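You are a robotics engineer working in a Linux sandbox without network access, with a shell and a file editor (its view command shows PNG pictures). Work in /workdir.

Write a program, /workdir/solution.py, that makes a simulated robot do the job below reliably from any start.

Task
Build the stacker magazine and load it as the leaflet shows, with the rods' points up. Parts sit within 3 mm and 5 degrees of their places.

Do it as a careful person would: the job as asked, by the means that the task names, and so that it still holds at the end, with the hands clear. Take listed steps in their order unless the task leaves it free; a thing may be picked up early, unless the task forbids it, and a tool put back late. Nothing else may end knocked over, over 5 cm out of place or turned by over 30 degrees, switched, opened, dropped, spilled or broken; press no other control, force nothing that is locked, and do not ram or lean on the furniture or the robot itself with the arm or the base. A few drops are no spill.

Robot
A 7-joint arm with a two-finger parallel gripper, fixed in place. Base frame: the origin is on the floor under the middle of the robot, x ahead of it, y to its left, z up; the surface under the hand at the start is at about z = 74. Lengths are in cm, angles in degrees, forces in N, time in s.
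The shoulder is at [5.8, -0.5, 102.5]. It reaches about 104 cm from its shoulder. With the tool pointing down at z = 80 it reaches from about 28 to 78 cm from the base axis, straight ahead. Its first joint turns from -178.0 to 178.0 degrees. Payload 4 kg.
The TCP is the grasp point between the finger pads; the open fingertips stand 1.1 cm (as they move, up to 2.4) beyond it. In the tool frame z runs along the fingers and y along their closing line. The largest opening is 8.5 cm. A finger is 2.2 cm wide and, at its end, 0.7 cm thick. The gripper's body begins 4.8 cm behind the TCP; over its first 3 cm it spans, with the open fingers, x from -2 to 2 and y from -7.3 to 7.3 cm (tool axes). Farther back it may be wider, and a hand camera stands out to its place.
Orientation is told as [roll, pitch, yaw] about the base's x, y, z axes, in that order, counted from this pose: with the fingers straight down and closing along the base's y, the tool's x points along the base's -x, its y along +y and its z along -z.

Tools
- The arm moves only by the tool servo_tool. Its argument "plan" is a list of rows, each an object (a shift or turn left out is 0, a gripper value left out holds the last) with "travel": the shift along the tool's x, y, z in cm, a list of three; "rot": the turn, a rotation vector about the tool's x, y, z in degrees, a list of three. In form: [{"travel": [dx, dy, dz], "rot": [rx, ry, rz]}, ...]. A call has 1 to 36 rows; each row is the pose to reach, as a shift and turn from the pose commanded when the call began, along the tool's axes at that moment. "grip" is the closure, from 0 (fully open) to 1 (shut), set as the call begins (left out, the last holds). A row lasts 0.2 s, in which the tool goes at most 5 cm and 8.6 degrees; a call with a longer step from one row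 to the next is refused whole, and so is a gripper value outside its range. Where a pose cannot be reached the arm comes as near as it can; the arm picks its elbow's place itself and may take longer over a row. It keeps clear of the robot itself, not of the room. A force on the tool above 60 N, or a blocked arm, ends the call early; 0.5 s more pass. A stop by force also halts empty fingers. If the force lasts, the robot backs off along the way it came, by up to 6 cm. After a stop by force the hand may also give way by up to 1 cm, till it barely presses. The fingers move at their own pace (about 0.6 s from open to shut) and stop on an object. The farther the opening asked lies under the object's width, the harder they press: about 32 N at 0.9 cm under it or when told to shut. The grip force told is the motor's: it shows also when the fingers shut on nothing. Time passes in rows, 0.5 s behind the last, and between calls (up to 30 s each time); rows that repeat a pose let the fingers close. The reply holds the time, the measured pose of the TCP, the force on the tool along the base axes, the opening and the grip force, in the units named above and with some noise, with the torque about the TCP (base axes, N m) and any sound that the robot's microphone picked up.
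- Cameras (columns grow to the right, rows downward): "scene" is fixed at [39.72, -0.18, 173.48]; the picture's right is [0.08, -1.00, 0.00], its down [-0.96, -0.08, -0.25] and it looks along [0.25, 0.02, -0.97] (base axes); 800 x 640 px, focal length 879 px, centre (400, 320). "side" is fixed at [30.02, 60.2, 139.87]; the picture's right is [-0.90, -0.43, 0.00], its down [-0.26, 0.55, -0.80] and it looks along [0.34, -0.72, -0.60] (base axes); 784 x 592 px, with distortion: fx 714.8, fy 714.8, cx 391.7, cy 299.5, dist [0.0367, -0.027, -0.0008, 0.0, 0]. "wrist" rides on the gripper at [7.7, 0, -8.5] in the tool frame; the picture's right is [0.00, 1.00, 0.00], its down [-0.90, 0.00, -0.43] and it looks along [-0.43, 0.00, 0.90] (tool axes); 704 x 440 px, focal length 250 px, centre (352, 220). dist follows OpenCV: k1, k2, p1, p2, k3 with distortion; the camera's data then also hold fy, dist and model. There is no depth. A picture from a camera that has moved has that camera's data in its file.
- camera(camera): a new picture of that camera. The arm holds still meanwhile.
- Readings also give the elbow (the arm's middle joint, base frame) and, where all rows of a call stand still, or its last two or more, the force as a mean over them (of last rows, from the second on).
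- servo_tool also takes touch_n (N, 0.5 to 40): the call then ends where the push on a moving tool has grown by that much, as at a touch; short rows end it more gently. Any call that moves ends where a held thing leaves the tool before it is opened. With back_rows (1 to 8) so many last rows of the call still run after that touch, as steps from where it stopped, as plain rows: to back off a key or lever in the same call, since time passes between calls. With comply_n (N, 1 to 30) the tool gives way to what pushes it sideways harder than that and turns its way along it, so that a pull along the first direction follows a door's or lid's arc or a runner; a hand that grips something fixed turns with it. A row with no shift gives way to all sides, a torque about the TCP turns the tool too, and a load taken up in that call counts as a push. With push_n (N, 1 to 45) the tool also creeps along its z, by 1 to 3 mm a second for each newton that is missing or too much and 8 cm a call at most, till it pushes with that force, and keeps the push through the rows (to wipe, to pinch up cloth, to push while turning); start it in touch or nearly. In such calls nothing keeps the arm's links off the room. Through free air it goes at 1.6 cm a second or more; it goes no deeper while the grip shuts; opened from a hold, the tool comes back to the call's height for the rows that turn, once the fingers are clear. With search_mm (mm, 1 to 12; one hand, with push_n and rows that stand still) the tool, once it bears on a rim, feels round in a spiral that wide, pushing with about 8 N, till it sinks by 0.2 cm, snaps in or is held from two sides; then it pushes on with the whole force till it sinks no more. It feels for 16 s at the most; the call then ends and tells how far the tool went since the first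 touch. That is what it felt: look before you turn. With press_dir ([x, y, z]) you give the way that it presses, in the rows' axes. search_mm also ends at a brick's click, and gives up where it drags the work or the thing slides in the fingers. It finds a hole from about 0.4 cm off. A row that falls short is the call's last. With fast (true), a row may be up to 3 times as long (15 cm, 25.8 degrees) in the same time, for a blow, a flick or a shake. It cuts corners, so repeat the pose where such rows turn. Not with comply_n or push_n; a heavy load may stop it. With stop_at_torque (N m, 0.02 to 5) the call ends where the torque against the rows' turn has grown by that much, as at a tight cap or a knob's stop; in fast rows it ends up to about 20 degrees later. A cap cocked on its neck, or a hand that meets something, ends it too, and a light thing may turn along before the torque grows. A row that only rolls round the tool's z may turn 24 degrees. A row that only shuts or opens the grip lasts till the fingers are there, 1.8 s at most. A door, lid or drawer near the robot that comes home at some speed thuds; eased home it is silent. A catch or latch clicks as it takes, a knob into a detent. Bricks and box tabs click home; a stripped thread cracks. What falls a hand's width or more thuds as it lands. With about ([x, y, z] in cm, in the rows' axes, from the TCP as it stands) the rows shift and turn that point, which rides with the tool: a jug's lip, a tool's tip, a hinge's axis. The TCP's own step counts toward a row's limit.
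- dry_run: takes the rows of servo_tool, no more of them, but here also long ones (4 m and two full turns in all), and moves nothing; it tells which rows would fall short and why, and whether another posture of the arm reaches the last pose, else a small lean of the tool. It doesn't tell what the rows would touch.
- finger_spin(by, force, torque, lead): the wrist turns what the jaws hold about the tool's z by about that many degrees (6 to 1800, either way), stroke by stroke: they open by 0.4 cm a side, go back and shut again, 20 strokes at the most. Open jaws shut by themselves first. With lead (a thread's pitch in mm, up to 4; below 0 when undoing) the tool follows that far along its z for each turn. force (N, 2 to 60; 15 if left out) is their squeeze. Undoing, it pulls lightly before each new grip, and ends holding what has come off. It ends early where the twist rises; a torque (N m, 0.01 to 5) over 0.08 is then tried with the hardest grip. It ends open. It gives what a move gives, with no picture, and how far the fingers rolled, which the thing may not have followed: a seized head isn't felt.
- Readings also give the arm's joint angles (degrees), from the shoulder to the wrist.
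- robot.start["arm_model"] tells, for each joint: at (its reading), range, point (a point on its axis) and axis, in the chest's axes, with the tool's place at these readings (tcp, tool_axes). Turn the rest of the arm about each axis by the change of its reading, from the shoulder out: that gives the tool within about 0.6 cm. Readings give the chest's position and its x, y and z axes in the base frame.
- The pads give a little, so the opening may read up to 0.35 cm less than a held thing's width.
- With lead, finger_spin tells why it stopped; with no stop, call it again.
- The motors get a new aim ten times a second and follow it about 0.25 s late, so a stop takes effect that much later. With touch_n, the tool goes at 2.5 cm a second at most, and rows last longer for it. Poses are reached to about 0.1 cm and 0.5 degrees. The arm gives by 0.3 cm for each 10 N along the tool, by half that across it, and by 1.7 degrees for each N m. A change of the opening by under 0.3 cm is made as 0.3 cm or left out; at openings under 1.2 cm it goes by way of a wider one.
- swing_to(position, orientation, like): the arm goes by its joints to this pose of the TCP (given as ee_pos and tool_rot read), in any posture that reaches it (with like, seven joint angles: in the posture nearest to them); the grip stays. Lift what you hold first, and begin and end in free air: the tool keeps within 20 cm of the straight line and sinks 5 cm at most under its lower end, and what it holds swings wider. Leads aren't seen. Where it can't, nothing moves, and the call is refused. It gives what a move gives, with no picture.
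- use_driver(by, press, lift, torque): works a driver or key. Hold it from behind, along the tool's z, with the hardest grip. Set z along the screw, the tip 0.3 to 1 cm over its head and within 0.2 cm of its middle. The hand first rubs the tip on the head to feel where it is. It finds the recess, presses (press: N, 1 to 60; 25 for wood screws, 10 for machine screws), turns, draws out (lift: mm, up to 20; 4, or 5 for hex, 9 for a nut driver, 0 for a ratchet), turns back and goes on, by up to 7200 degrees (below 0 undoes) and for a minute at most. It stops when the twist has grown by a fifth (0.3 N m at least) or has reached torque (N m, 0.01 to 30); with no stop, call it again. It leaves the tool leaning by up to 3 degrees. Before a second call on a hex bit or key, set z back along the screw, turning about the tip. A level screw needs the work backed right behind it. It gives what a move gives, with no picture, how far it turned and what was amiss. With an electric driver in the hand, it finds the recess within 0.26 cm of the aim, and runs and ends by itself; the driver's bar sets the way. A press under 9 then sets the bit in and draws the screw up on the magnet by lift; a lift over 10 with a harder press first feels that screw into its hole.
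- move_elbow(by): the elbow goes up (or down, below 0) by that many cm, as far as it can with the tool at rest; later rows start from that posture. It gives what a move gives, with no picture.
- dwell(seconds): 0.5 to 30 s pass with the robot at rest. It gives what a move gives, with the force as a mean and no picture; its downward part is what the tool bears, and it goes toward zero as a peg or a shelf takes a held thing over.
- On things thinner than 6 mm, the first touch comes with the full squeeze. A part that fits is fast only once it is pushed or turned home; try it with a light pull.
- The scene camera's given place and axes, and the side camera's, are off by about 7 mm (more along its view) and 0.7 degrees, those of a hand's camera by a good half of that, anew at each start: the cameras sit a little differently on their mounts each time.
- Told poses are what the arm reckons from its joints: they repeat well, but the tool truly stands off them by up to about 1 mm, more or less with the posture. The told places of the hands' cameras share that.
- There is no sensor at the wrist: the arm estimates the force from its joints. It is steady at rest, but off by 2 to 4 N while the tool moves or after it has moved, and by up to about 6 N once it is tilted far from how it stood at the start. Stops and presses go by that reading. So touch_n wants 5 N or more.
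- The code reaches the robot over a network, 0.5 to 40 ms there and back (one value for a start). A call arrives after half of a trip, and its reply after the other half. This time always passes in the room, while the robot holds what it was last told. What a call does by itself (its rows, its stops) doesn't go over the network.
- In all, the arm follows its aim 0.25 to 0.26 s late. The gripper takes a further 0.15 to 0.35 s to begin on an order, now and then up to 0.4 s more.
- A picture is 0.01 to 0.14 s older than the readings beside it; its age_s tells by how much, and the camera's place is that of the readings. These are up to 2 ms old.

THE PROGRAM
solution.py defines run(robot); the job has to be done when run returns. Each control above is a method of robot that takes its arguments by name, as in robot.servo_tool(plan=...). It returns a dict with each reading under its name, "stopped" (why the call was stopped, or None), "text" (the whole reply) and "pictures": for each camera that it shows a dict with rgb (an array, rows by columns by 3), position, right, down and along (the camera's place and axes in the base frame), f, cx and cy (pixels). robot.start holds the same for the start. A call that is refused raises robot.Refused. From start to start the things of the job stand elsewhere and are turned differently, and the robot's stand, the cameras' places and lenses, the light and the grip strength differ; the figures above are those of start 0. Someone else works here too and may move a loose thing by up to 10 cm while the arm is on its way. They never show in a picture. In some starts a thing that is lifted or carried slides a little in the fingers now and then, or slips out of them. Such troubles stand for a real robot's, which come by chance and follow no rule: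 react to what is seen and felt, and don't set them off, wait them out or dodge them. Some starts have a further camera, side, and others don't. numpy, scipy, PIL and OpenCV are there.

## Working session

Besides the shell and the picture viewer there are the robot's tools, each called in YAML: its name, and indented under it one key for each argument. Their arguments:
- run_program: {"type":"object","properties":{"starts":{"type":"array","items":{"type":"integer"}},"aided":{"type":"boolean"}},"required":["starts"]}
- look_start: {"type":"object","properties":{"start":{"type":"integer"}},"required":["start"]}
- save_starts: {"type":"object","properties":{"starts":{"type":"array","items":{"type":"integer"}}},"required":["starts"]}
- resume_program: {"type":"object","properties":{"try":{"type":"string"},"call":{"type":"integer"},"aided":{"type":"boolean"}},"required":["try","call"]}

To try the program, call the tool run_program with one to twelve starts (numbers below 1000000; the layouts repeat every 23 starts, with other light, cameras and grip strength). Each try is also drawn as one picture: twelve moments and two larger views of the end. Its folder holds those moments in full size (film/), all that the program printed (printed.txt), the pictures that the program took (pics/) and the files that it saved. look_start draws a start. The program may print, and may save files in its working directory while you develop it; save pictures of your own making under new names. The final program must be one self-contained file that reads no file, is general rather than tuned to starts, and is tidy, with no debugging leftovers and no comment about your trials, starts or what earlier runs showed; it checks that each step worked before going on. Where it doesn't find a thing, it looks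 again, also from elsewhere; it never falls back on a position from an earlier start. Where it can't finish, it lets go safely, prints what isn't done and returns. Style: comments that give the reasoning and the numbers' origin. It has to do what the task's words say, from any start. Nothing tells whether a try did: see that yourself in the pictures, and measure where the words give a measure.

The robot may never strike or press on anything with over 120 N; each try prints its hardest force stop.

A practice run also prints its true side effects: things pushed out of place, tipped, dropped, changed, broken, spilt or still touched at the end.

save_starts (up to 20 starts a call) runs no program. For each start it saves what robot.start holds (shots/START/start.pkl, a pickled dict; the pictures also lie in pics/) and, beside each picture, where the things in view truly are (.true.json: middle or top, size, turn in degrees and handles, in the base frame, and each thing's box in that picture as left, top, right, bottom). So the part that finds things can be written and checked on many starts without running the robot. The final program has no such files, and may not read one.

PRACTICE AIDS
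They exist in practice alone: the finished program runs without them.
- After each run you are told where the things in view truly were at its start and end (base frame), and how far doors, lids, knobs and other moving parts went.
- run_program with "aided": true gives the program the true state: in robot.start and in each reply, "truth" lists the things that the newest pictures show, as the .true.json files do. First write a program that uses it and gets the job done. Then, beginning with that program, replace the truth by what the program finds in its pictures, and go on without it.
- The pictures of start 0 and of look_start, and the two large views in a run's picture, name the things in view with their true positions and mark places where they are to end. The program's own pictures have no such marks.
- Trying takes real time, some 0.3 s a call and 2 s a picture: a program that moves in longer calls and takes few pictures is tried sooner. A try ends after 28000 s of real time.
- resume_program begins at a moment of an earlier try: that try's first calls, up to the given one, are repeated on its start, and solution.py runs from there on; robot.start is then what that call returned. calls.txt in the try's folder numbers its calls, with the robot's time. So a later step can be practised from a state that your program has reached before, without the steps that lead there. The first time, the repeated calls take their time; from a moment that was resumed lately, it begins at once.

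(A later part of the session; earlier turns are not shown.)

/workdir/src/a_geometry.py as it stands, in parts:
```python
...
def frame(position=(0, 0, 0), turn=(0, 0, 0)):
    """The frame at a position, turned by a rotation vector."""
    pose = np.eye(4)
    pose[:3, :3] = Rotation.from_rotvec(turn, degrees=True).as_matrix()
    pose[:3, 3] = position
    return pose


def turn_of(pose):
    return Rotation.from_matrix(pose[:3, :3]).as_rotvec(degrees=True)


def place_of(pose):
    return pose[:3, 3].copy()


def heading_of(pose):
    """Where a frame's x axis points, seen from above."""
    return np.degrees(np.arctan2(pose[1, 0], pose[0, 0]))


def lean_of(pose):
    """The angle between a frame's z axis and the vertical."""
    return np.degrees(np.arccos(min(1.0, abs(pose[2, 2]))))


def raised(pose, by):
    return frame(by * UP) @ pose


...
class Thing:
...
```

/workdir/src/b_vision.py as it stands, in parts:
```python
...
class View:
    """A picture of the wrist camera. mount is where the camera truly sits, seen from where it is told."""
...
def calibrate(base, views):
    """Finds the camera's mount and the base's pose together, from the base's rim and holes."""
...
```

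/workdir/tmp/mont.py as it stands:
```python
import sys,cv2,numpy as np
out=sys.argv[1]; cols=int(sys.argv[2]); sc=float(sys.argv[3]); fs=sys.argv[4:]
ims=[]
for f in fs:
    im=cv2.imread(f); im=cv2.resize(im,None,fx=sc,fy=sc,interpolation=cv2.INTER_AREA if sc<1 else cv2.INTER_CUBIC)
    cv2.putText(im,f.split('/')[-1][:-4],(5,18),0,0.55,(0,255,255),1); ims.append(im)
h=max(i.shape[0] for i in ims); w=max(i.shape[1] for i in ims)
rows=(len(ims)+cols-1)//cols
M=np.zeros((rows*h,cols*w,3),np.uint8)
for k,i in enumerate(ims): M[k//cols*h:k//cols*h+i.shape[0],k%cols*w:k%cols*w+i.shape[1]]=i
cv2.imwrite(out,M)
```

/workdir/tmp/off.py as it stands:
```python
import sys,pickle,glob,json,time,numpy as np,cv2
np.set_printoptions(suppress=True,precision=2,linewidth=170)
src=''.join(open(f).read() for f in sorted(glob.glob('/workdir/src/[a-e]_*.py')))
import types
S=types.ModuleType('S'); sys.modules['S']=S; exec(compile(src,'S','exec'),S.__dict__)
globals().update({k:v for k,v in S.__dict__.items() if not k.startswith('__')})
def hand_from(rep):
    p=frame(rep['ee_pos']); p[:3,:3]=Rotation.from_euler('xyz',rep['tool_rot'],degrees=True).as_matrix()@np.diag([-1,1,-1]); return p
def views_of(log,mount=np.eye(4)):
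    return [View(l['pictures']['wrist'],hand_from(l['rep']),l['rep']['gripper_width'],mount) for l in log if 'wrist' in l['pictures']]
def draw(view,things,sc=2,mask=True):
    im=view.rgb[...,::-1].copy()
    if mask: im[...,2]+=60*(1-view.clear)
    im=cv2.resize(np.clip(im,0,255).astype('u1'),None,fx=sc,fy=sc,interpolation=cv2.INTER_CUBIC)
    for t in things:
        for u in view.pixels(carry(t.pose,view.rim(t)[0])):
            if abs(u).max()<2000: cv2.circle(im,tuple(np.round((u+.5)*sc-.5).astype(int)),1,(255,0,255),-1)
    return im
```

```bash
cd /workdir && python - <<'E'
exec(open('tmp/off.py').read())
L=pickle.load(open('runs/005_start1/log.pkl','rb')); V=views_of(L)
m,b,r=calibrate(Thing(BASE,frame((59.2,5.4,76.6),-92*UP)),V[:12])
pickle.dump((m,b.pose),open('tmp/cal1.pkl','wb'))
for n in ('005','006','007'):
    L=pickle.load(open(f'runs/{n}_start1/log.pkl','rb'))
    for i,l in enumerate(L): print(n,i,list(l['pictures']),l['rep']['ee_pos'],l['rep']['tool_rot'],l['rep']['gripper_width'])
E
```

```text
005 0 ['wrist'] [59.5, 8.03, 83.98] [0.1, 0.2, 89.9] 8.51
005 1 ['wrist'] [51.49, 8.01, 85.95] [0.1, 0.2, 89.9] 8.51
005 2 ['wrist'] [67.51, 7.99, 85.99] [0.0, -0.1, 89.9] 8.51
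005 3 ['wrist'] [57.55, 7.06, 84.0] [0.0, 0.2, 134.8] 8.51
005 4 ['wrist'] [56.52, 5.07, 84.0] [0.3, 0.1, 179.8] 8.51
005 5 ['wrist'] [56.52, 14.0, 86.0] [0.1, 0.1, 179.8] 8.51
005 6 ['wrist'] [56.54, -4.01, 86.06] [0.1, 0.0, 179.9] 8.51
005 7 ['wrist'] [59.53, 4.99, 84.04] [-0.1, 19.9, 180.0] 8.51
005 8 ['wrist'] [51.55, 5.03, 84.03] [0.2, -20.0, 180.0] 8.51
005 9 ['wrist'] [57.48, 3.05, 83.97] [0.0, -0.1, -135.2] 8.51
005 10 ['wrist'] [59.52, 1.99, 83.98] [0.0, -0.1, -90.1] 8.51
005 11 ['wrist'] [59.5, 2.02, 94.01] [-0.1, -0.1, -90.2] 8.51
005 12 ['wrist'] [58.97, 5.05, 87.52] [0.0, 0.1, -180.0] 6.81
005 13 ['wrist'] [58.97, 5.05, 87.52] [0.0, 0.1, -180.0] 5.73
005 14 ['wrist'] [58.97, 5.05, 87.52] [0.0, 0.0, -180.0] 4.99
005 15 ['wrist'] [58.97, 5.05, 87.52] [0.0, 0.0, -180.0] 3.4
005 16 ['wrist'] [58.99, 5.01, 87.44] [0.0, 0.0, -180.0] 2.53
005 17 ['wrist'] [58.99, 5.01, 87.45] [0.0, 0.0, -180.0] 1.2
005 18 ['wrist'] [58.99, 5.01, 87.45] [0.0, 0.0, -180.0] 0.0
006 0 ['wrist'] [61.77, 26.19, 86.45] [0.1, 0.0, 179.9] 2.83
006 1 ['wrist'] [61.71, 26.16, 81.62] [0.1, 0.0, 179.9] 2.83
006 2 ['wrist'] [61.71, 26.15, 81.73] [0.1, 0.0, 179.9] 1.15
006 3 ['wrist'] [61.77, 26.14, 91.32] [0.1, 0.0, 179.9] 1.15
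006 4 ['wrist'] [61.16, -0.01, 84.18] [0.1, 0.1, 179.9] 1.15
006 5 ['wrist'] [57.17, 27.18, 81.65] [0.1, 0.0, 179.9] 1.15
006 6 ['wrist'] [57.79, 5.19, 84.11] [0.7, 1.5, 179.7] 1.15
006 7 ['wrist'] [57.39, 10.55, 91.22] [1.2, 1.3, 179.9] 2.76
006 8 ['side'] [57.39, 10.55, 91.22] [1.2, 1.3, 179.9] 2.76
007 0 ['wrist'] [72.19, 2.97, 88.05] [-0.1, -0.1, 101.8] 8.51
007 1 ['wrist'] [72.21, 2.94, 79.06] [-0.1, -0.1, 101.9] 7.2
007 2 ['wrist'] [72.21, 2.94, 76.32] [-0.3, -0.1, 101.9] 5.73
007 3 ['wrist'] [72.15, 2.95, 80.08] [-0.2, -0.1, 101.9] 5.73
007 4 ['wrist'] [59.48, 5.12, 86.54] [-0.2, 0.1, 89.8] 5.73
007 5 ['wrist'] [59.53, 5.16, 78.91] [-0.2, 0.1, 89.9] 5.73
007 6 ['side'] [59.53, 5.16, 78.91] [-0.2, 0.1, 89.9] 5.73
007 7 ['wrist'] [59.38, 5.13, 87.9] [-0.2, 0.1, 89.9] 6.76
007 8 ['wrist'] [42.3, -13.58, 80.94] [-0.1, 0.3, 179.7] 6.81
007 9 ['wrist'] [42.3, -13.6, 80.95] [-0.1, 0.4, -179.9] 4.99
007 10 ['wrist'] [59.38, 2.58, 86.93] [0.0, 0.1, 90.0] 4.99
007 11 ['wrist'] [59.37, 2.58, 88.04] [-0.2, 0.2, 89.9] 5.96
007 12 ['wrist'] [60.83, -18.52, 81.1] [0.1, 0.1, 179.9] 6.81
007 13 ['wrist'] [60.78, -18.5, 81.02] [0.0, 0.0, 179.9] 4.97
007 14 ['wrist'] [59.32, 2.62, 86.2] [-0.1, -0.2, 89.8] 4.97
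007 15 ['wrist'] [59.38, 2.64, 88.03] [-0.2, -0.2, 89.8] 6.05
007 16 ['wrist'] [59.36, 2.57, 86.91] [-0.1, 0.0, 90.1] 4.99
007 17 ['wrist'] [59.38, 7.77, 88.05] [0.0, -0.1, 89.9] 5.96
007 18 ['side'] [59.38, 7.77, 88.05] [0.0, -0.1, 89.9] 5.96
```

```bash
cd /workdir && python tmp/mont.py tmp/a.png 2 1 runs/006_start1/pics/{022,024,026,030,033,119}_wrist.png && python tmp/mont.py tmp/b.png 2 1 runs/007_start1/pics/{123,125,133,136,139,143}_wrist.png && python tmp/mont.py tmp/c.png 2 1 runs/007_start1/pics/{146,155,160,176,185,229}_wrist.png
```

```text
(no output)
```

View /workdir/tmp/a.png

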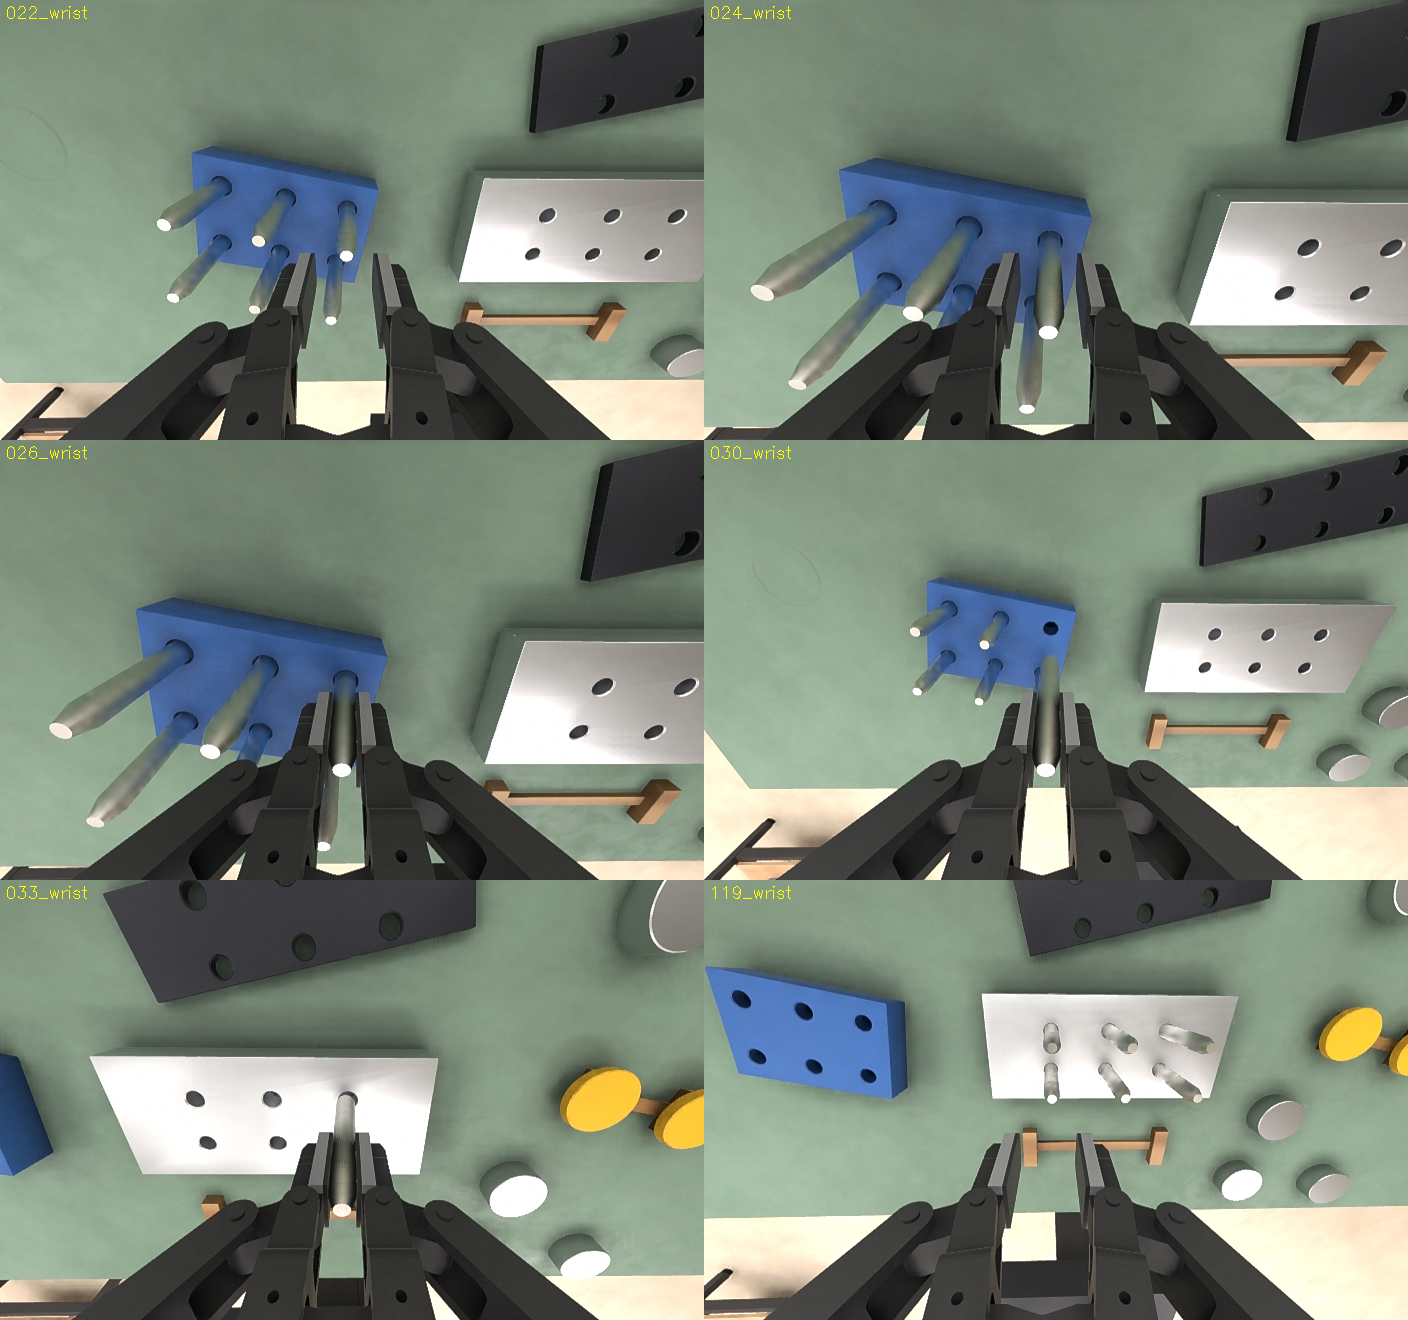

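View /workdir/tmp/b.png

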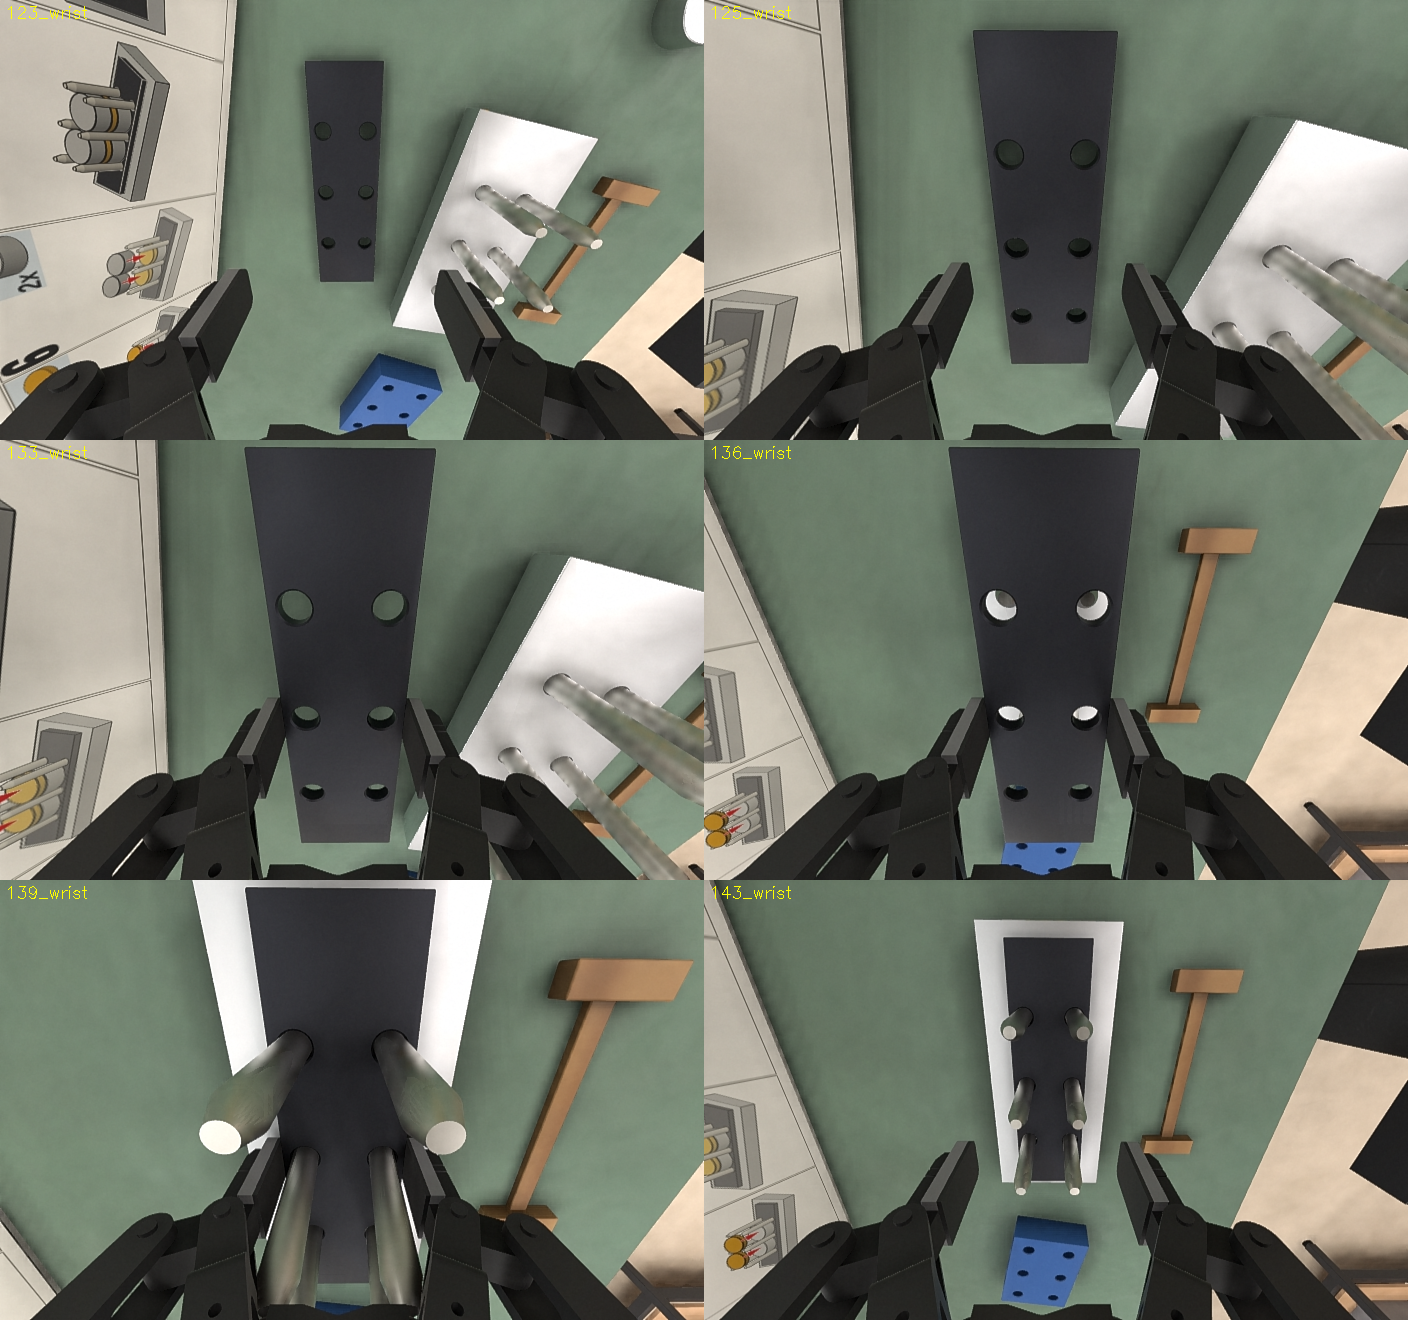

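View /workdir/tmp/c.png

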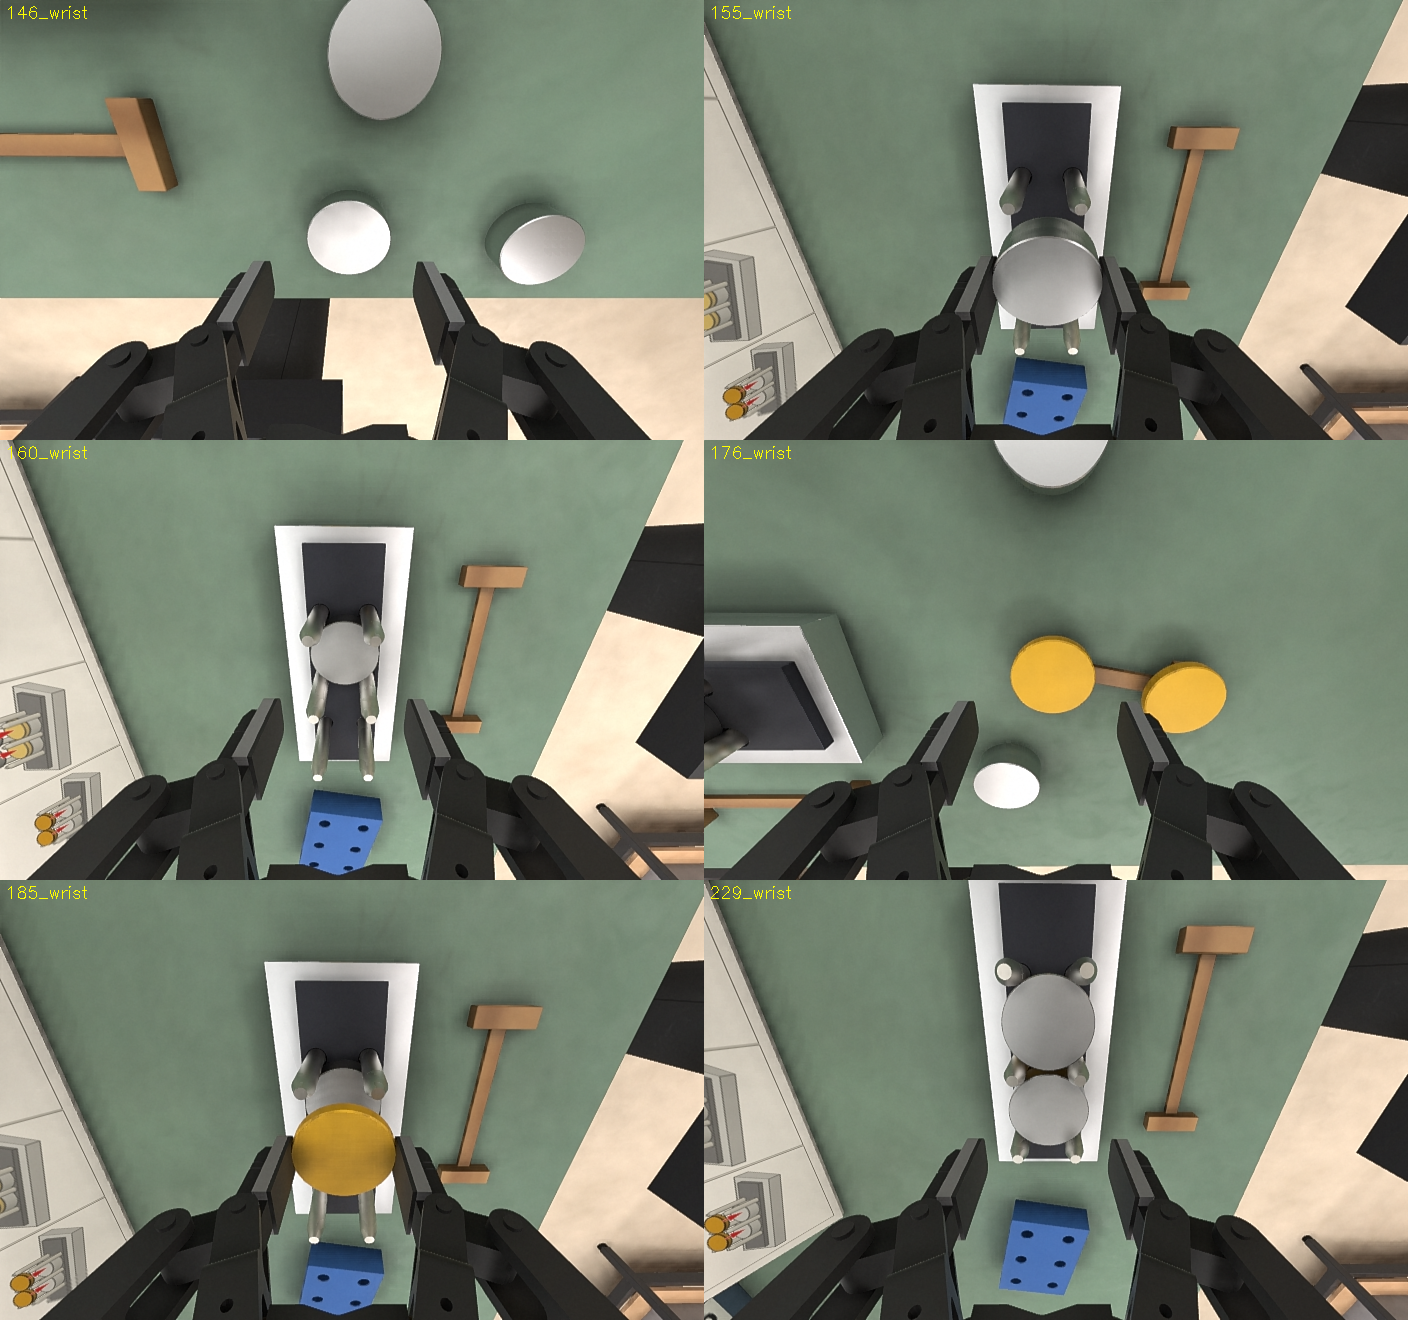

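```bash
cd /workdir && cat > tmp/t_fit.py <<'E'
exec(open('tmp/off.py').read())
m,bp=pickle.load(open('tmp/cal1.pkl','rb')); b=Thing(BASE,bp)
V=views_of(pickle.load(open('runs/006_start1/log.pkl','rb')),m)
W=views_of(pickle.load(open('runs/007_start1/log.pkl','rb')),m)
def sh(n,t,vs,slack,err=.4,rel=None):
    t0=time.time(); r,s=fit(t,vs,slack,err); p=r.pose if rel is None else inv(rel)@r.pose
    print(f'{n:16s}',place_of(p),'hd %.1f lean %.1f'%(heading_of(p),lean_of(p)),'sup %.2f'%s,'%.2fs'%(time.time()-t0)); return r
for i,v in enumerate(V): sh(f'base V{i}',Thing(BASE,bp@frame((.2,.2,0),(0,0,1))),[v],(1,1,0,0,0,3))
for i,v in enumerate(W): sh(f'base W{i}',Thing(BASE,bp@frame((.2,.2,0),(0,0,1))),[v],(1,1,0,0,0,3))
for i in (0,1,3,5,7): r=sh(f'rack V{i}',Thing(RACK,frame((60.2,31,77.05),(0,0,-100))),[V[i]],(1,1,0,0,0,3))
for i in (0,1,2): sh(f'tip V{i}',Thing(ROD_TIP,frame((61.8,26.2,83.25))),[V[i]],(.3,.3,0,0,0,0),.25)
for i in (2,3,4,5,6): sh(f'tip hand V{i}',Thing(ROD_TIP,V[i].hand@frame((0,0,-1.5),(180,0,0))),[V[i]],(.3,.3,0,0,0,0),.25,V[i].hand)
for i in (2,3,4,5,6): sh(f'tip hand z V{i}',Thing(ROD_TIP,V[i].hand@frame((0,0,-1.5),(180,0,0))),[V[i]],(.5,.3,.5,0,0,0),.25,V[i].hand)
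for x,y in BASE_HOLES:
  for v,n in((V[7],'V7'),(W[7],'W7'),(W[-1],'W17')): sh(f'tip {n}',Thing(ROD_TIP,bp@frame((x,y,6.8))),[v],(.3,.3,0,0,0,0),.2,bp)
for vs in([0],[1],[0,1]): sh(f'plate {vs}',Thing(PLATE,frame((72.3,2.7,75.4),(0,0,-77))),[W[i] for i in vs],(1,1,1,8,4,3),.6)
for i in(2,3,4,5): sh(f'plate hand {i}',Thing(PLATE,W[i].hand@frame((0,0,1.3),(180,0,0))),[W[i]],(.5,.2,.5,3,5,1),.4,W[i].hand)
sh('plate on',Thing(PLATE,raised(bp,.8)),[W[6]],(.5,.5,1,3,3,1),.4,bp)
sh('slug',Thing(SLUG,frame((42.5,-13.8,76.05))),[W[7]],(1,1,1,0,0,0),.4)
sh('slug',Thing(SLUG,frame((42.5,-13.8,76.05))),[W[7]],(1,1,0,0,0,0),.4)
for i,s,z in((8,SLUG,.94),(9,SLUG,.94),(15,SLUG,.94),(12,DISC,1.44),(13,DISC,1.44)):
  for sl in((.5,.2,.5,0,0,0),(.5,.2,.5,3,8,0)): sh(f'{s.name} hand {i}',Thing(s,W[i].hand@frame((0,0,z),(180,0,0))),[W[i]],sl,.4,W[i].hand)
sh('disc',Thing(DISC,frame((60.9,-18.7,76.05))),[W[11]],(1,1,1,0,0,0),.4)
sh('disc',Thing(DISC,frame((60.9,-18.7,76.05))),[W[11]],(1,1,1,8,8,0),.4)
for i,s,x,z in((10,SLUG,2.6,2.8),(14,DISC,2.6,3.6),(16,SLUG,2.6,5.6),(16,SLUG,-2.6,5.6),(10,SLUG,-2.6,2.8),(6,SLUG,2.6,2.8),(14,SLUG,2.6,5.6),(14,SLUG,-2.6,5.6)):
  sh(f'{s.name} in {i}',Thing(s,bp@frame((x,0,z))),[W[i]],(.3,.3,.5,0,0,0),.3,bp)
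E
python tmp/t_fit.py
```

```text
base V0          [59.45  5.21 76.65] hd -89.9 lean 0.0 sup 0.99 0.02s
base V1          [59.41  5.18 76.65] hd -90.0 lean 0.0 sup 0.98 0.02s
base V2          [59.45  5.19 76.65] hd -90.0 lean 0.0 sup 1.00 0.02s
base V3          [59.41  5.14 76.65] hd -90.1 lean 0.0 sup 1.00 0.02s
base V4          [59.45  5.16 76.65] hd -90.0 lean 0.0 sup 0.97 0.02s
base V5          [59.42  5.18 76.65] hd -90.0 lean 0.0 sup 0.91 0.02s
base V6          [59.42  5.17 76.65] hd -90.0 lean 0.0 sup 0.95 0.02s
base V7          [59.43  5.15 76.65] hd -90.0 lean 0.0 sup 0.76 0.02s
base W0          [59.47  5.16 76.65] hd -89.9 lean 0.0 sup 0.92 0.02s
base W1          [59.35  5.22 76.65] hd -90.0 lean 0.0 sup 0.61 0.02s
base W2          [59.64  4.98 76.65] hd -89.0 lean 0.0 sup 0.00 0.00s
base W3          [59.45  5.21 76.65] hd -90.2 lean 0.0 sup 0.72 0.02s
base W4          [59.64  4.98 76.65] hd -89.0 lean 0.0 sup 0.00 0.00s
base W5          [59.51  4.98 76.65] hd -90.2 lean 0.0 sup 0.41 0.02s
base W6          [59.41  5.25 76.65] hd -90.1 lean 0.0 sup 0.88 0.02s
base W7          [59.64  4.98 76.65] hd -89.0 lean 0.0 sup 0.00 0.00s
base W8          [59.64  4.98 76.65] hd -89.0 lean 0.0 sup 0.00 0.00s
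base W9          [59.43  5.2  76.65] hd -90.0 lean 0.0 sup 0.89 0.02s
base W10         [59.44  5.23 76.65] hd -90.0 lean 0.0 sup 0.92 0.02s
base W11         [59.38  5.29 76.65] hd -89.7 lean 0.0 sup 0.61 0.02s
base W12         [59.49  5.14 76.65] hd -90.1 lean 0.0 sup 0.67 0.02s
base W13         [59.47  5.19 76.65] hd -90.0 lean 0.0 sup 0.92 0.02s
base W14         [59.46  5.23 76.65] hd -90.0 lean 0.0 sup 0.88 0.02s
base W15         [59.45  5.18 76.65] hd -90.0 lean 0.0 sup 0.88 0.01s
base W16         [59.41  5.14 76.65] hd -90.0 lean 0.0 sup 0.96 0.02s
rack V0          [60.34 31.23 77.05] hd -101.3 lean 0.0 sup 0.83 0.02s
rack V1          [60.34 31.25 77.05] hd -101.3 lean 0.0 sup 0.76 0.02s
rack V3          [60.35 31.23 77.05] hd -101.3 lean 0.0 sup 0.81 0.02s
rack V5          [60.39 31.27 77.05] hd -101.4 lean 0.0 sup 0.84 0.02s
rack V7          [60.35 31.08 77.05] hd -101.1 lean 0.0 sup 0.69 0.02s
tip V0           [61.79 26.24 83.25] hd 0.0 lean 0.0 sup 1.00 0.01s
tip V1           [61.72 26.25 83.25] hd 0.0 lean 0.0 sup 1.00 0.01s
tip V2           [61.77 26.3  83.25] hd 0.0 lean 0.0 sup 1.00 0.01s
tip hand V2      [ 0.04 -0.15 -1.5 ] hd -0.0 lean 0.0 sup 1.00 0.01s
tip hand V3      [-0.1  -0.14 -1.5 ] hd -0.0 lean 0.0 sup 0.97 0.01s
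tip hand V4      [ 0.   -0.16 -1.5 ] hd 0.0 lean 0.0 sup 1.00 0.01s
tip hand V5      [-0.25 -0.16 -1.5 ] hd -0.0 lean 0.0 sup 0.97 0.01s
tip hand V6      [-0.01 -0.24 -1.5 ] hd 0.0 lean 0.0 sup 0.60 0.01s
tip hand z V2    [ 0.47 -0.16 -1.87] hd -0.0 lean 0.0 sup 1.00 0.02s
tip hand z V3    [ 0.49 -0.15 -2.01] hd -0.0 lean 0.0 sup 1.00 0.02s
tip hand z V4    [ 0.28 -0.17 -1.74] hd 0.0 lean 0.0 sup 1.00 0.02s
tip hand z V5    [ 0.31 -0.17 -1.96] hd -0.0 lean 0.0 sup 1.00 0.02s
tip hand z V6    [-0.1  -0.25 -1.43] hd 0.0 lean 0.0 sup 0.57 0.02s
tip V7           [-5.21 -1.81  6.8 ] hd -0.0 lean 0.0 sup 1.00 0.01s
tip W7           [-5.2 -1.8  6.8] hd -0.0 lean 0.0 sup 0.00 0.00s
tip W17          [-5.22 -1.88  6.8 ] hd -0.0 lean 0.0 sup 0.94 0.01s
tip V7           [-5.21  1.76  6.8 ] hd -0.0 lean 0.0 sup 0.67 0.01s
tip W7           [-5.2  1.8  6.8] hd -0.0 lean 0.0 sup 0.00 0.00s
tip W17          [-5.24  1.74  6.8 ] hd -0.0 lean 0.0 sup 0.94 0.01s
tip V7           [-0.05 -1.8   6.8 ] hd -0.0 lean 0.0 sup 1.00 0.01s
tip W7           [ 0.  -1.8  6.8] hd -0.0 lean 0.0 sup 0.00 0.00s
tip W17          [ 0.03 -1.89  6.8 ] hd -0.0 lean 0.0 sup 0.73 0.01s
tip V7           [-0.03  1.77  6.8 ] hd -0.0 lean 0.0 sup 0.88 0.01s
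tip W7           [0.  1.8 6.8] hd -0.0 lean 0.0 sup 0.00 0.00s
tip W17          [-0.02  1.76  6.8 ] hd -0.0 lean 0.0 sup 0.90 0.01s
tip V7           [ 5.14 -1.79  6.8 ] hd -0.0 lean 0.0 sup 0.94 0.01s
tip W7           [ 5.2 -1.8  6.8] hd -0.0 lean 0.0 sup 0.00 0.00s
tip W17          [ 5.29 -1.9   6.8 ] hd -0.0 lean 0.0 sup 1.00 0.01s
tip V7           [5.13 1.79 6.8 ] hd -0.0 lean 0.0 sup 0.81 0.01s
tip W7           [5.2 1.8 6.8] hd -0.0 lean 0.0 sup 0.00 0.00s
tip W17          [5.2  1.78 6.8 ] hd -0.0 lean 0.0 sup 1.00 0.01s
plate [0]        [72.17  3.01 74.88] hd -77.4 lean 0.3 sup 1.00 0.02s
plate [1]        [72.16  3.03 75.  ] hd -77.5 lean 0.3 sup 1.00 0.03s
plate [0, 1]     [72.16  3.02 74.98] hd -77.5 lean 0.3 sup 0.91 0.04s
plate hand 2     [-0.09  0.09  1.49] hd -0.5 lean 0.4 sup 0.95 0.03s
plate hand 3     [-0.11  0.07  1.5 ] hd -0.4 lean 0.3 sup 0.93 0.02s
plate hand 4     [-0.06  0.12  1.51] hd -0.5 lean 0.4 sup 0.97 0.02s
plate hand 5     [-0.06  0.07  1.54] hd -0.4 lean 0.3 sup 0.52 0.03s
plate on         [-0.07 -0.05  0.65] hd 0.2 lean 0.4 sup 0.62 0.02s
slug             [ 42.26 -13.65  75.92] hd 0.0 lean 0.0 sup 1.00 0.01s
slug             [ 42.34 -13.66  76.05] hd 0.0 lean 0.0 sup 0.79 0.01s
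slug hand 8      [ 0.04 -0.18  0.85] hd -0.0 lean 0.0 sup 0.94 0.01s
slug hand 8      [-0.07 -0.19  1.  ] hd 0.0 lean 1.6 sup 0.97 0.02s
slug hand 9      [0.06 0.15 0.8 ] hd -0.0 lean 0.0 sup 1.00 0.01s
slug hand 9      [0.05 0.15 0.81] hd 0.0 lean 0.1 sup 1.00 0.02s
slug hand 15     [0.17 0.11 0.9 ] hd 0.0 lean 0.0 sup 1.00 0.01s
slug hand 15     [0.17 0.11 0.9 ] hd 0.0 lean 0.1 sup 1.00 0.02s
spacer disc hand 12 [-0.12 -0.18  1.64] hd 0.0 lean 0.0 sup 1.00 0.01s
spacer disc hand 12 [-0.09 -0.18  1.59] hd -0.0 lean 0.9 sup 0.97 0.02s
spacer disc hand 13 [-0.19  0.09  1.65] hd 0.0 lean 0.0 sup 0.94 0.01s
spacer disc hand 13 [-0.15  0.08  1.57] hd -0.0 lean 1.2 sup 0.97 0.02s
disc             [ 60.81 -18.61  76.06] hd 0.0 lean 0.0 sup 0.96 0.01s
disc             [ 60.81 -18.61  76.07] hd 0.0 lean 0.5 sup 0.96 0.02s
slug in 10       [ 2.51 -0.11  2.62] hd -0.0 lean 0.0 sup 0.79 0.01s
spacer disc in 14 [ 2.36 -0.04  3.28] hd -0.0 lean 0.0 sup 0.75 0.01s
slug in 16       [ 2.67 -0.16  5.52] hd -0.0 lean 0.0 sup 0.94 0.01s
slug in 16       [-2.55 -0.18  5.57] hd -0.0 lean 0.0 sup 0.92 0.01s
slug in 10       [-2.83 -0.16  3.62] hd -0.0 lean 0.0 sup 0.31 0.02s
slug in 6        [2.6 0.  2.8] hd -0.0 lean 0.0 sup 0.00 0.00s
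slug in 14       [ 3.6  -0.13  6.03] hd -0.0 lean 0.0 sup 0.21 0.02s
slug in 14       [-4.77 -0.07  3.37] hd -0.0 lean 0.0 sup 0.31 0.02s
```

```bash
cd /workdir && python - <<'E'
exec(open('tmp/off.py').read())
m,bp=pickle.load(open('tmp/cal1.pkl','rb')); b=Thing(BASE,bp)
print(place_of(m),turn_of(m))
for n in('005','006','007'):
  L=pickle.load(open(f'runs/{n}_start1/log.pkl','rb'))
  for v in views_of(L,m):
    r=inv(v.hand)@v.told; print(n,place_of(r),turn_of(r),'%.0f'%heading_of(v.hand),v.focal,place_of(v.hand))
l=L[0]; print({k:v for k,v in l['pictures']['wrist'].items() if k!='rgb'})
E
```

```text
[ 0.18 -0.15  0.5 ] [-0.07  0.85 -0.47]
005 [ 7.53  0.15 -8.46] [-19.92 -20.01  88.45] -90 249.6 [59.5   8.03 83.98]
005 [ 7.54  0.12 -8.47] [-19.94 -20.01  88.45] -90 249.6 [51.49  8.01 85.95]
005 [ 7.54  0.13 -8.46] [-19.89 -19.99  88.45] -90 249.6 [67.51  7.99 85.99]
005 [ 7.47 -0.01 -8.45] [-19.91 -19.99  88.46] -45 249.6 [57.55  7.06 84.  ]
005 [ 7.56 -0.16 -8.45] [-19.95 -19.91  88.43] -0 249.6 [56.52  5.07 84.  ]
005 [ 7.56 -0.14 -8.43] [-20.   -19.99  88.46] -0 249.6 [56.52 14.   86.  ]
005 [ 7.56 -0.17 -8.44] [-19.91 -19.93  88.46] -0 249.6 [56.54 -4.01 86.06]
005 [ 7.55 -0.14 -8.52] [-19.95 -19.89  88.48] -0 249.6 [59.53  4.99 84.04]
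005 [ 7.56 -0.14 -8.43] [-19.93 -20.01  88.47] -0 249.6 [51.55  5.03 84.03]
005 [ 7.7  -0.19 -8.48] [-19.99 -19.9   88.44] 45 249.6 [57.48  3.05 83.97]
005 [ 7.83 -0.12 -8.48] [-19.97 -19.97  88.51] 90 249.6 [59.52  1.99 83.98]
005 [ 7.85 -0.16 -8.45] [-20.02 -19.89  88.43] 90 249.6 [59.5   2.02 94.01]
005 [ 7.57 -0.15 -8.48] [-20.01 -19.97  88.44] 0 249.6 [58.97  5.05 87.52]
005 [ 7.57 -0.15 -8.48] [-20.01 -19.97  88.45] 0 249.6 [58.97  5.05 87.52]
005 [ 7.56 -0.16 -8.49] [-19.93 -19.89  88.46] 0 249.6 [58.97  5.05 87.52]
005 [ 7.56 -0.15 -8.49] [-19.93 -19.89  88.46] 0 249.6 [58.97  5.05 87.52]
005 [ 7.6  -0.18 -8.48] [-19.95 -19.91  88.45] 0 249.6 [58.99  5.01 87.44]
005 [ 7.6  -0.18 -8.47] [-19.95 -19.91  88.45] 0 249.6 [58.99  5.01 87.45]
005 [ 7.6  -0.18 -8.47] [-19.95 -19.91  88.45] 0 249.6 [58.99  5.01 87.45]
006 [ 7.54 -0.15 -8.46] [-19.9  -19.95  88.45] -0 249.6 [61.77 26.19 86.45]
006 [ 7.56 -0.15 -8.46] [-19.94 -19.97  88.46] -0 249.6 [61.71 26.16 81.62]
006 [ 7.57 -0.14 -8.41] [-19.97 -19.94  88.47] -0 249.6 [61.71 26.15 81.73]
006 [ 7.54 -0.14 -8.49] [-20.   -19.97  88.43] -0 249.6 [61.77 26.14 91.32]
006 [ 7.56 -0.16 -8.43] [-20.02 -19.95  88.44] -0 249.6 [61.16 -0.01 84.18]
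006 [ 7.54 -0.14 -8.47] [-19.94 -19.94  88.51] -0 249.6 [57.17 27.18 81.65]
006 [ 7.54 -0.14 -8.45] [-19.98 -19.93  88.5 ] -0 249.6 [57.79  5.19 84.11]
006 [ 7.59 -0.16 -8.44] [-19.95 -19.99  88.49] -0 249.6 [57.39 10.55 91.22]
007 [ 7.51  0.12 -8.44] [-19.95 -20.05  88.45] -78 249.6 [72.19  2.97 88.05]
007 [ 7.51  0.1  -8.47] [-19.93 -20.07  88.49] -78 249.6 [72.21  2.94 79.06]
007 [ 7.51  0.1  -8.45] [-19.97 -19.98  88.49] -78 249.6 [72.21  2.94 76.32]
007 [ 7.49  0.1  -8.43] [-19.91 -20.05  88.49] -78 249.6 [72.15  2.95 80.08]
007 [ 7.55  0.12 -8.43] [-19.98 -20.    88.39] -90 249.6 [59.48  5.12 86.54]
007 [ 7.54  0.09 -8.45] [-19.99 -20.03  88.49] -90 249.6 [59.53  5.16 78.91]
007 [ 7.52  0.11 -8.46] [-19.96 -20.05  88.48] -90 249.6 [59.38  5.13 87.9 ]
007 [ 7.53 -0.15 -8.46] [-19.95 -19.91  88.47] -0 249.6 [ 42.3  -13.58  80.94]
007 [ 7.55 -0.15 -8.46] [-19.97 -20.    88.44] 0 249.6 [ 42.3  -13.6   80.95]
007 [ 7.55  0.17 -8.49] [-19.95 -20.04  88.48] -90 249.6 [59.38  2.58 86.93]
007 [ 7.54  0.15 -8.4 ] [-19.97 -20.07  88.41] -90 249.6 [59.37  2.58 88.04]
007 [ 7.55 -0.13 -8.47] [-19.94 -20.01  88.44] -0 249.6 [ 60.83 -18.52  81.1 ]
007 [ 7.57 -0.17 -8.46] [-19.96 -19.93  88.44] -0 249.6 [ 60.78 -18.5   81.02]
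007 [ 7.53  0.1  -8.48] [-19.98 -19.97  88.42] -90 249.6 [59.32  2.62 86.2 ]
007 [ 7.49  0.13 -8.48] [-19.96 -19.98  88.41] -90 249.6 [59.38  2.64 88.03]
007 [ 7.57  0.13 -8.43] [-19.92 -20.04  88.43] -90 249.6 [59.36  2.57 86.91]
007 [ 7.55  0.16 -8.41] [-19.93 -20.    88.42] -90 249.6 [59.38  7.77 88.05]
{'position': array([73.6 , -4.42, 96.48]), 'right': array([-0.98, -0.2 , -0.  ]), 'down': array([-0.18,  0.88,  0.43]), 'along': array([-0.09,  0.42, -0.9 ]), 'f': 249.6, 'cx': 352.0, 'cy': 220.0, 'age_s': 0.098}
```

```bash
cd /workdir && grep -E '^(z|go \[[0-9. -]*8[14]\.2 *\])|went|search' runs/006_start1/printed.txt | cut -c1-200; python - <<'E'
exec(open('tmp/off.py').read())
np.set_printoptions(precision=3)
L=pickle.load(open('runs/005_start1/log.pkl','rb'))
print(L[0]['pictures']['wrist']['position'],L[0]['pictures']['wrist']['down'])
V=views_of(L)[:12]
m,b,r=calibrate(Thing(BASE,frame((59.2,5.4,76.6),-92*UP)),V); print(place_of(m),turn_of(m),place_of(b.pose),heading_of(b.pose),r)
rig=inv(V[0].hand)@V[0].told
for v in V: v.told=v.hand@rig
m,b,r=calibrate(Thing(BASE,frame((59.2,5.4,76.6),-92*UP)),V); print(place_of(m),turn_of(m),place_of(b.pose),heading_of(b.pose),r)
for i in range(12):
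    s=pickle.load(open(f'shots/{i}/start.pkl','rb')); v=View(s['pictures']['wrist'],hand_from(s),8.5,np.eye(4)); r=inv(v.hand)@v.told; print(i,place_of(r),turn_of(r),v.focal,'%.0f'%heading_of(v.hand))
for f in sorted(glob.glob('runs/008*/log.pkl'))[:5]:
    print([place_of(inv(v.hand)@v.told) for v in views_of(pickle.load(open(f,'rb')))])
E
```

```text
z [61.16 -0.14 81.91] ['t: 42.3']
z [57.69  0.09 83.65] ['t: 58.8']
the tool went since the first touch: [-0.17, -0.21, -1.81]
go [61.24  5.3  84.2 ] err [-0.02  0.02  0.01] [-0.7  -0.9  -0.31] None F [-0.7, 0.9, -1.3] w 1.15 36.5 j [ 3 44 -4 80  5 55 -9] t 77.2
go [61.24  5.3  81.2 ] err [0.01 0.   2.14] [-0.7  -0.9  -0.31] stopped in row 8: the force on the tool changed by as much as was asked; the commanded pose now lies on the row's line, as far along as 
z [61.25  5.3  83.34] ['t: 79.2']
the tool went since the first touch: [0.06, -0.22, -1.81]
go [57.85  5.18 84.2 ] err [-0.06  0.01 -0.09] [-0.7  -1.5  -0.31] None F [0.0, 1.9, -1.4] w 1.15 37.2 j [ 4 40 -3 89  4 50 -9] t 100.3
go [57.85  5.18 81.2 ] err [ 0.02 -0.05  0.42] [-1.   -1.3  -0.31] stopped in row 15: the force on the tool changed by as much as was asked; the commanded pose now lies on the row's line, as far along
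z [57.87  5.13 81.62] ['t: 104.0']
go [61.24 10.38 84.2 ] err [-0.09  0.09  0.  ] [-0.61 -1.5  -0.41] None F [-0.4, 0.8, -1.3] w 1.15 36.8 j [ 10  44  -2  80   3  55 -13] t 118.0
go [61.24 10.38 81.2 ] err [-0.03  0.1   2.25] [-0.6  -1.5  -0.31] stopped in row 8: the force on the tool changed by as much as was asked; the commanded pose now lies on the row's line, as far along 
z [61.21 10.48 83.45] ['t: 120.1']
the tool went since the first touch: [0.21, -0.11, -1.8]
go [57.64 10.38 84.2 ] err [-0.05  0.02 -0.12] [-1.3  -1.2  -0.11] None F [0.1, 1.3, -0.3] w 1.15 36.8 j [ 12  41  -1  88   2  51 -14] t 140.4
go [57.64 10.38 81.2 ] err [ 0.05 -0.03  0.2 ] [-1.2  -1.2  -0.11] None F [-1.7, -0.1, 6.1] w 1.15 37.2 j [ 12  43  -1  88   2  48 -14] t 143.9
z [57.7  10.35 81.4 ] ['t: 143.9']
[59.35  0.53 92.47] [0.003 0.904 0.427]
[ 0.18  -0.148  0.5  ] [-0.069  0.852 -0.472] [59.443  5.179 76.651] -90.02430784578999 0.20869928989685033
[ 0.047 -0.268  0.438] [-0.015  0.846 -0.45 ] [59.558  5.03  76.653] -90.04886204493197 0.19876740003638044
0 [ 7.809  0.094 -8.453] [-19.952 -19.99   88.51 ] 249.6 -180
1 [ 7.815  0.17  -8.454] [-19.991 -20.083  88.454] 249.6 180
2 [ 7.5   0.06 -8.47] [-20.025 -19.96   88.292] 249.6 180
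3 [ 7.881 -0.027 -8.468] [-19.987 -20.028  88.387] 249.6 -180
4 [ 7.575 -0.13  -8.443] [-19.944 -19.985  88.415] 249.6 180
5 [ 7.73   0.173 -8.45 ] [-20.042 -20.007  88.445] 249.6 -180
6 [ 7.65  0.13 -8.45] [-19.996 -19.978  88.382] 249.6 180
7 [ 7.835  0.044 -8.434] [-19.899 -19.93   88.296] 249.6 -180
8 [ 7.81  -0.066 -8.43 ] [-19.968 -20.006  88.385] 249.6 -180
9 [ 7.8  -0.14 -8.44] [-19.977 -20.066  88.335] 249.6 180
10 [ 7.745 -0.15  -8.474] [-19.863 -20.049  88.37 ] 249.6 180
11 [ 7.88 -0.09 -8.47] [-19.943 -19.939  88.393] 249.6 180
[array([ 7.65 , -0.194, -8.444]), array([ 7.65 , -0.199, -8.464]), array([ 7.68 , -0.212, -8.424]), array([ 7.635, -0.202, -8.437])]
[array([ 7.54 ,  0.067, -8.46 ]), array([ 7.535,  0.024, -8.463]), array([ 7.536,  0.024, -8.443]), array([ 7.531,  0.047, -8.446])]
[array([ 7.685,  0.155, -8.466]), array([ 7.66 ,  0.128, -8.45 ]), array([ 7.655,  0.148, -8.436]), array([ 7.64 ,  0.168, -8.48 ])]
[array([ 7.621, -0.135, -8.426]), array([ 7.645, -0.143, -8.463]), array([ 7.655, -0.13 , -8.447]), array([ 7.66 , -0.17 , -8.493])]
[array([ 7.546,  0.022, -8.45 ]), array([ 7.54 , -0.012, -8.486]), array([ 7.545, -0.015, -8.453]), array([ 7.535, -0.045, -8.443])]
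```

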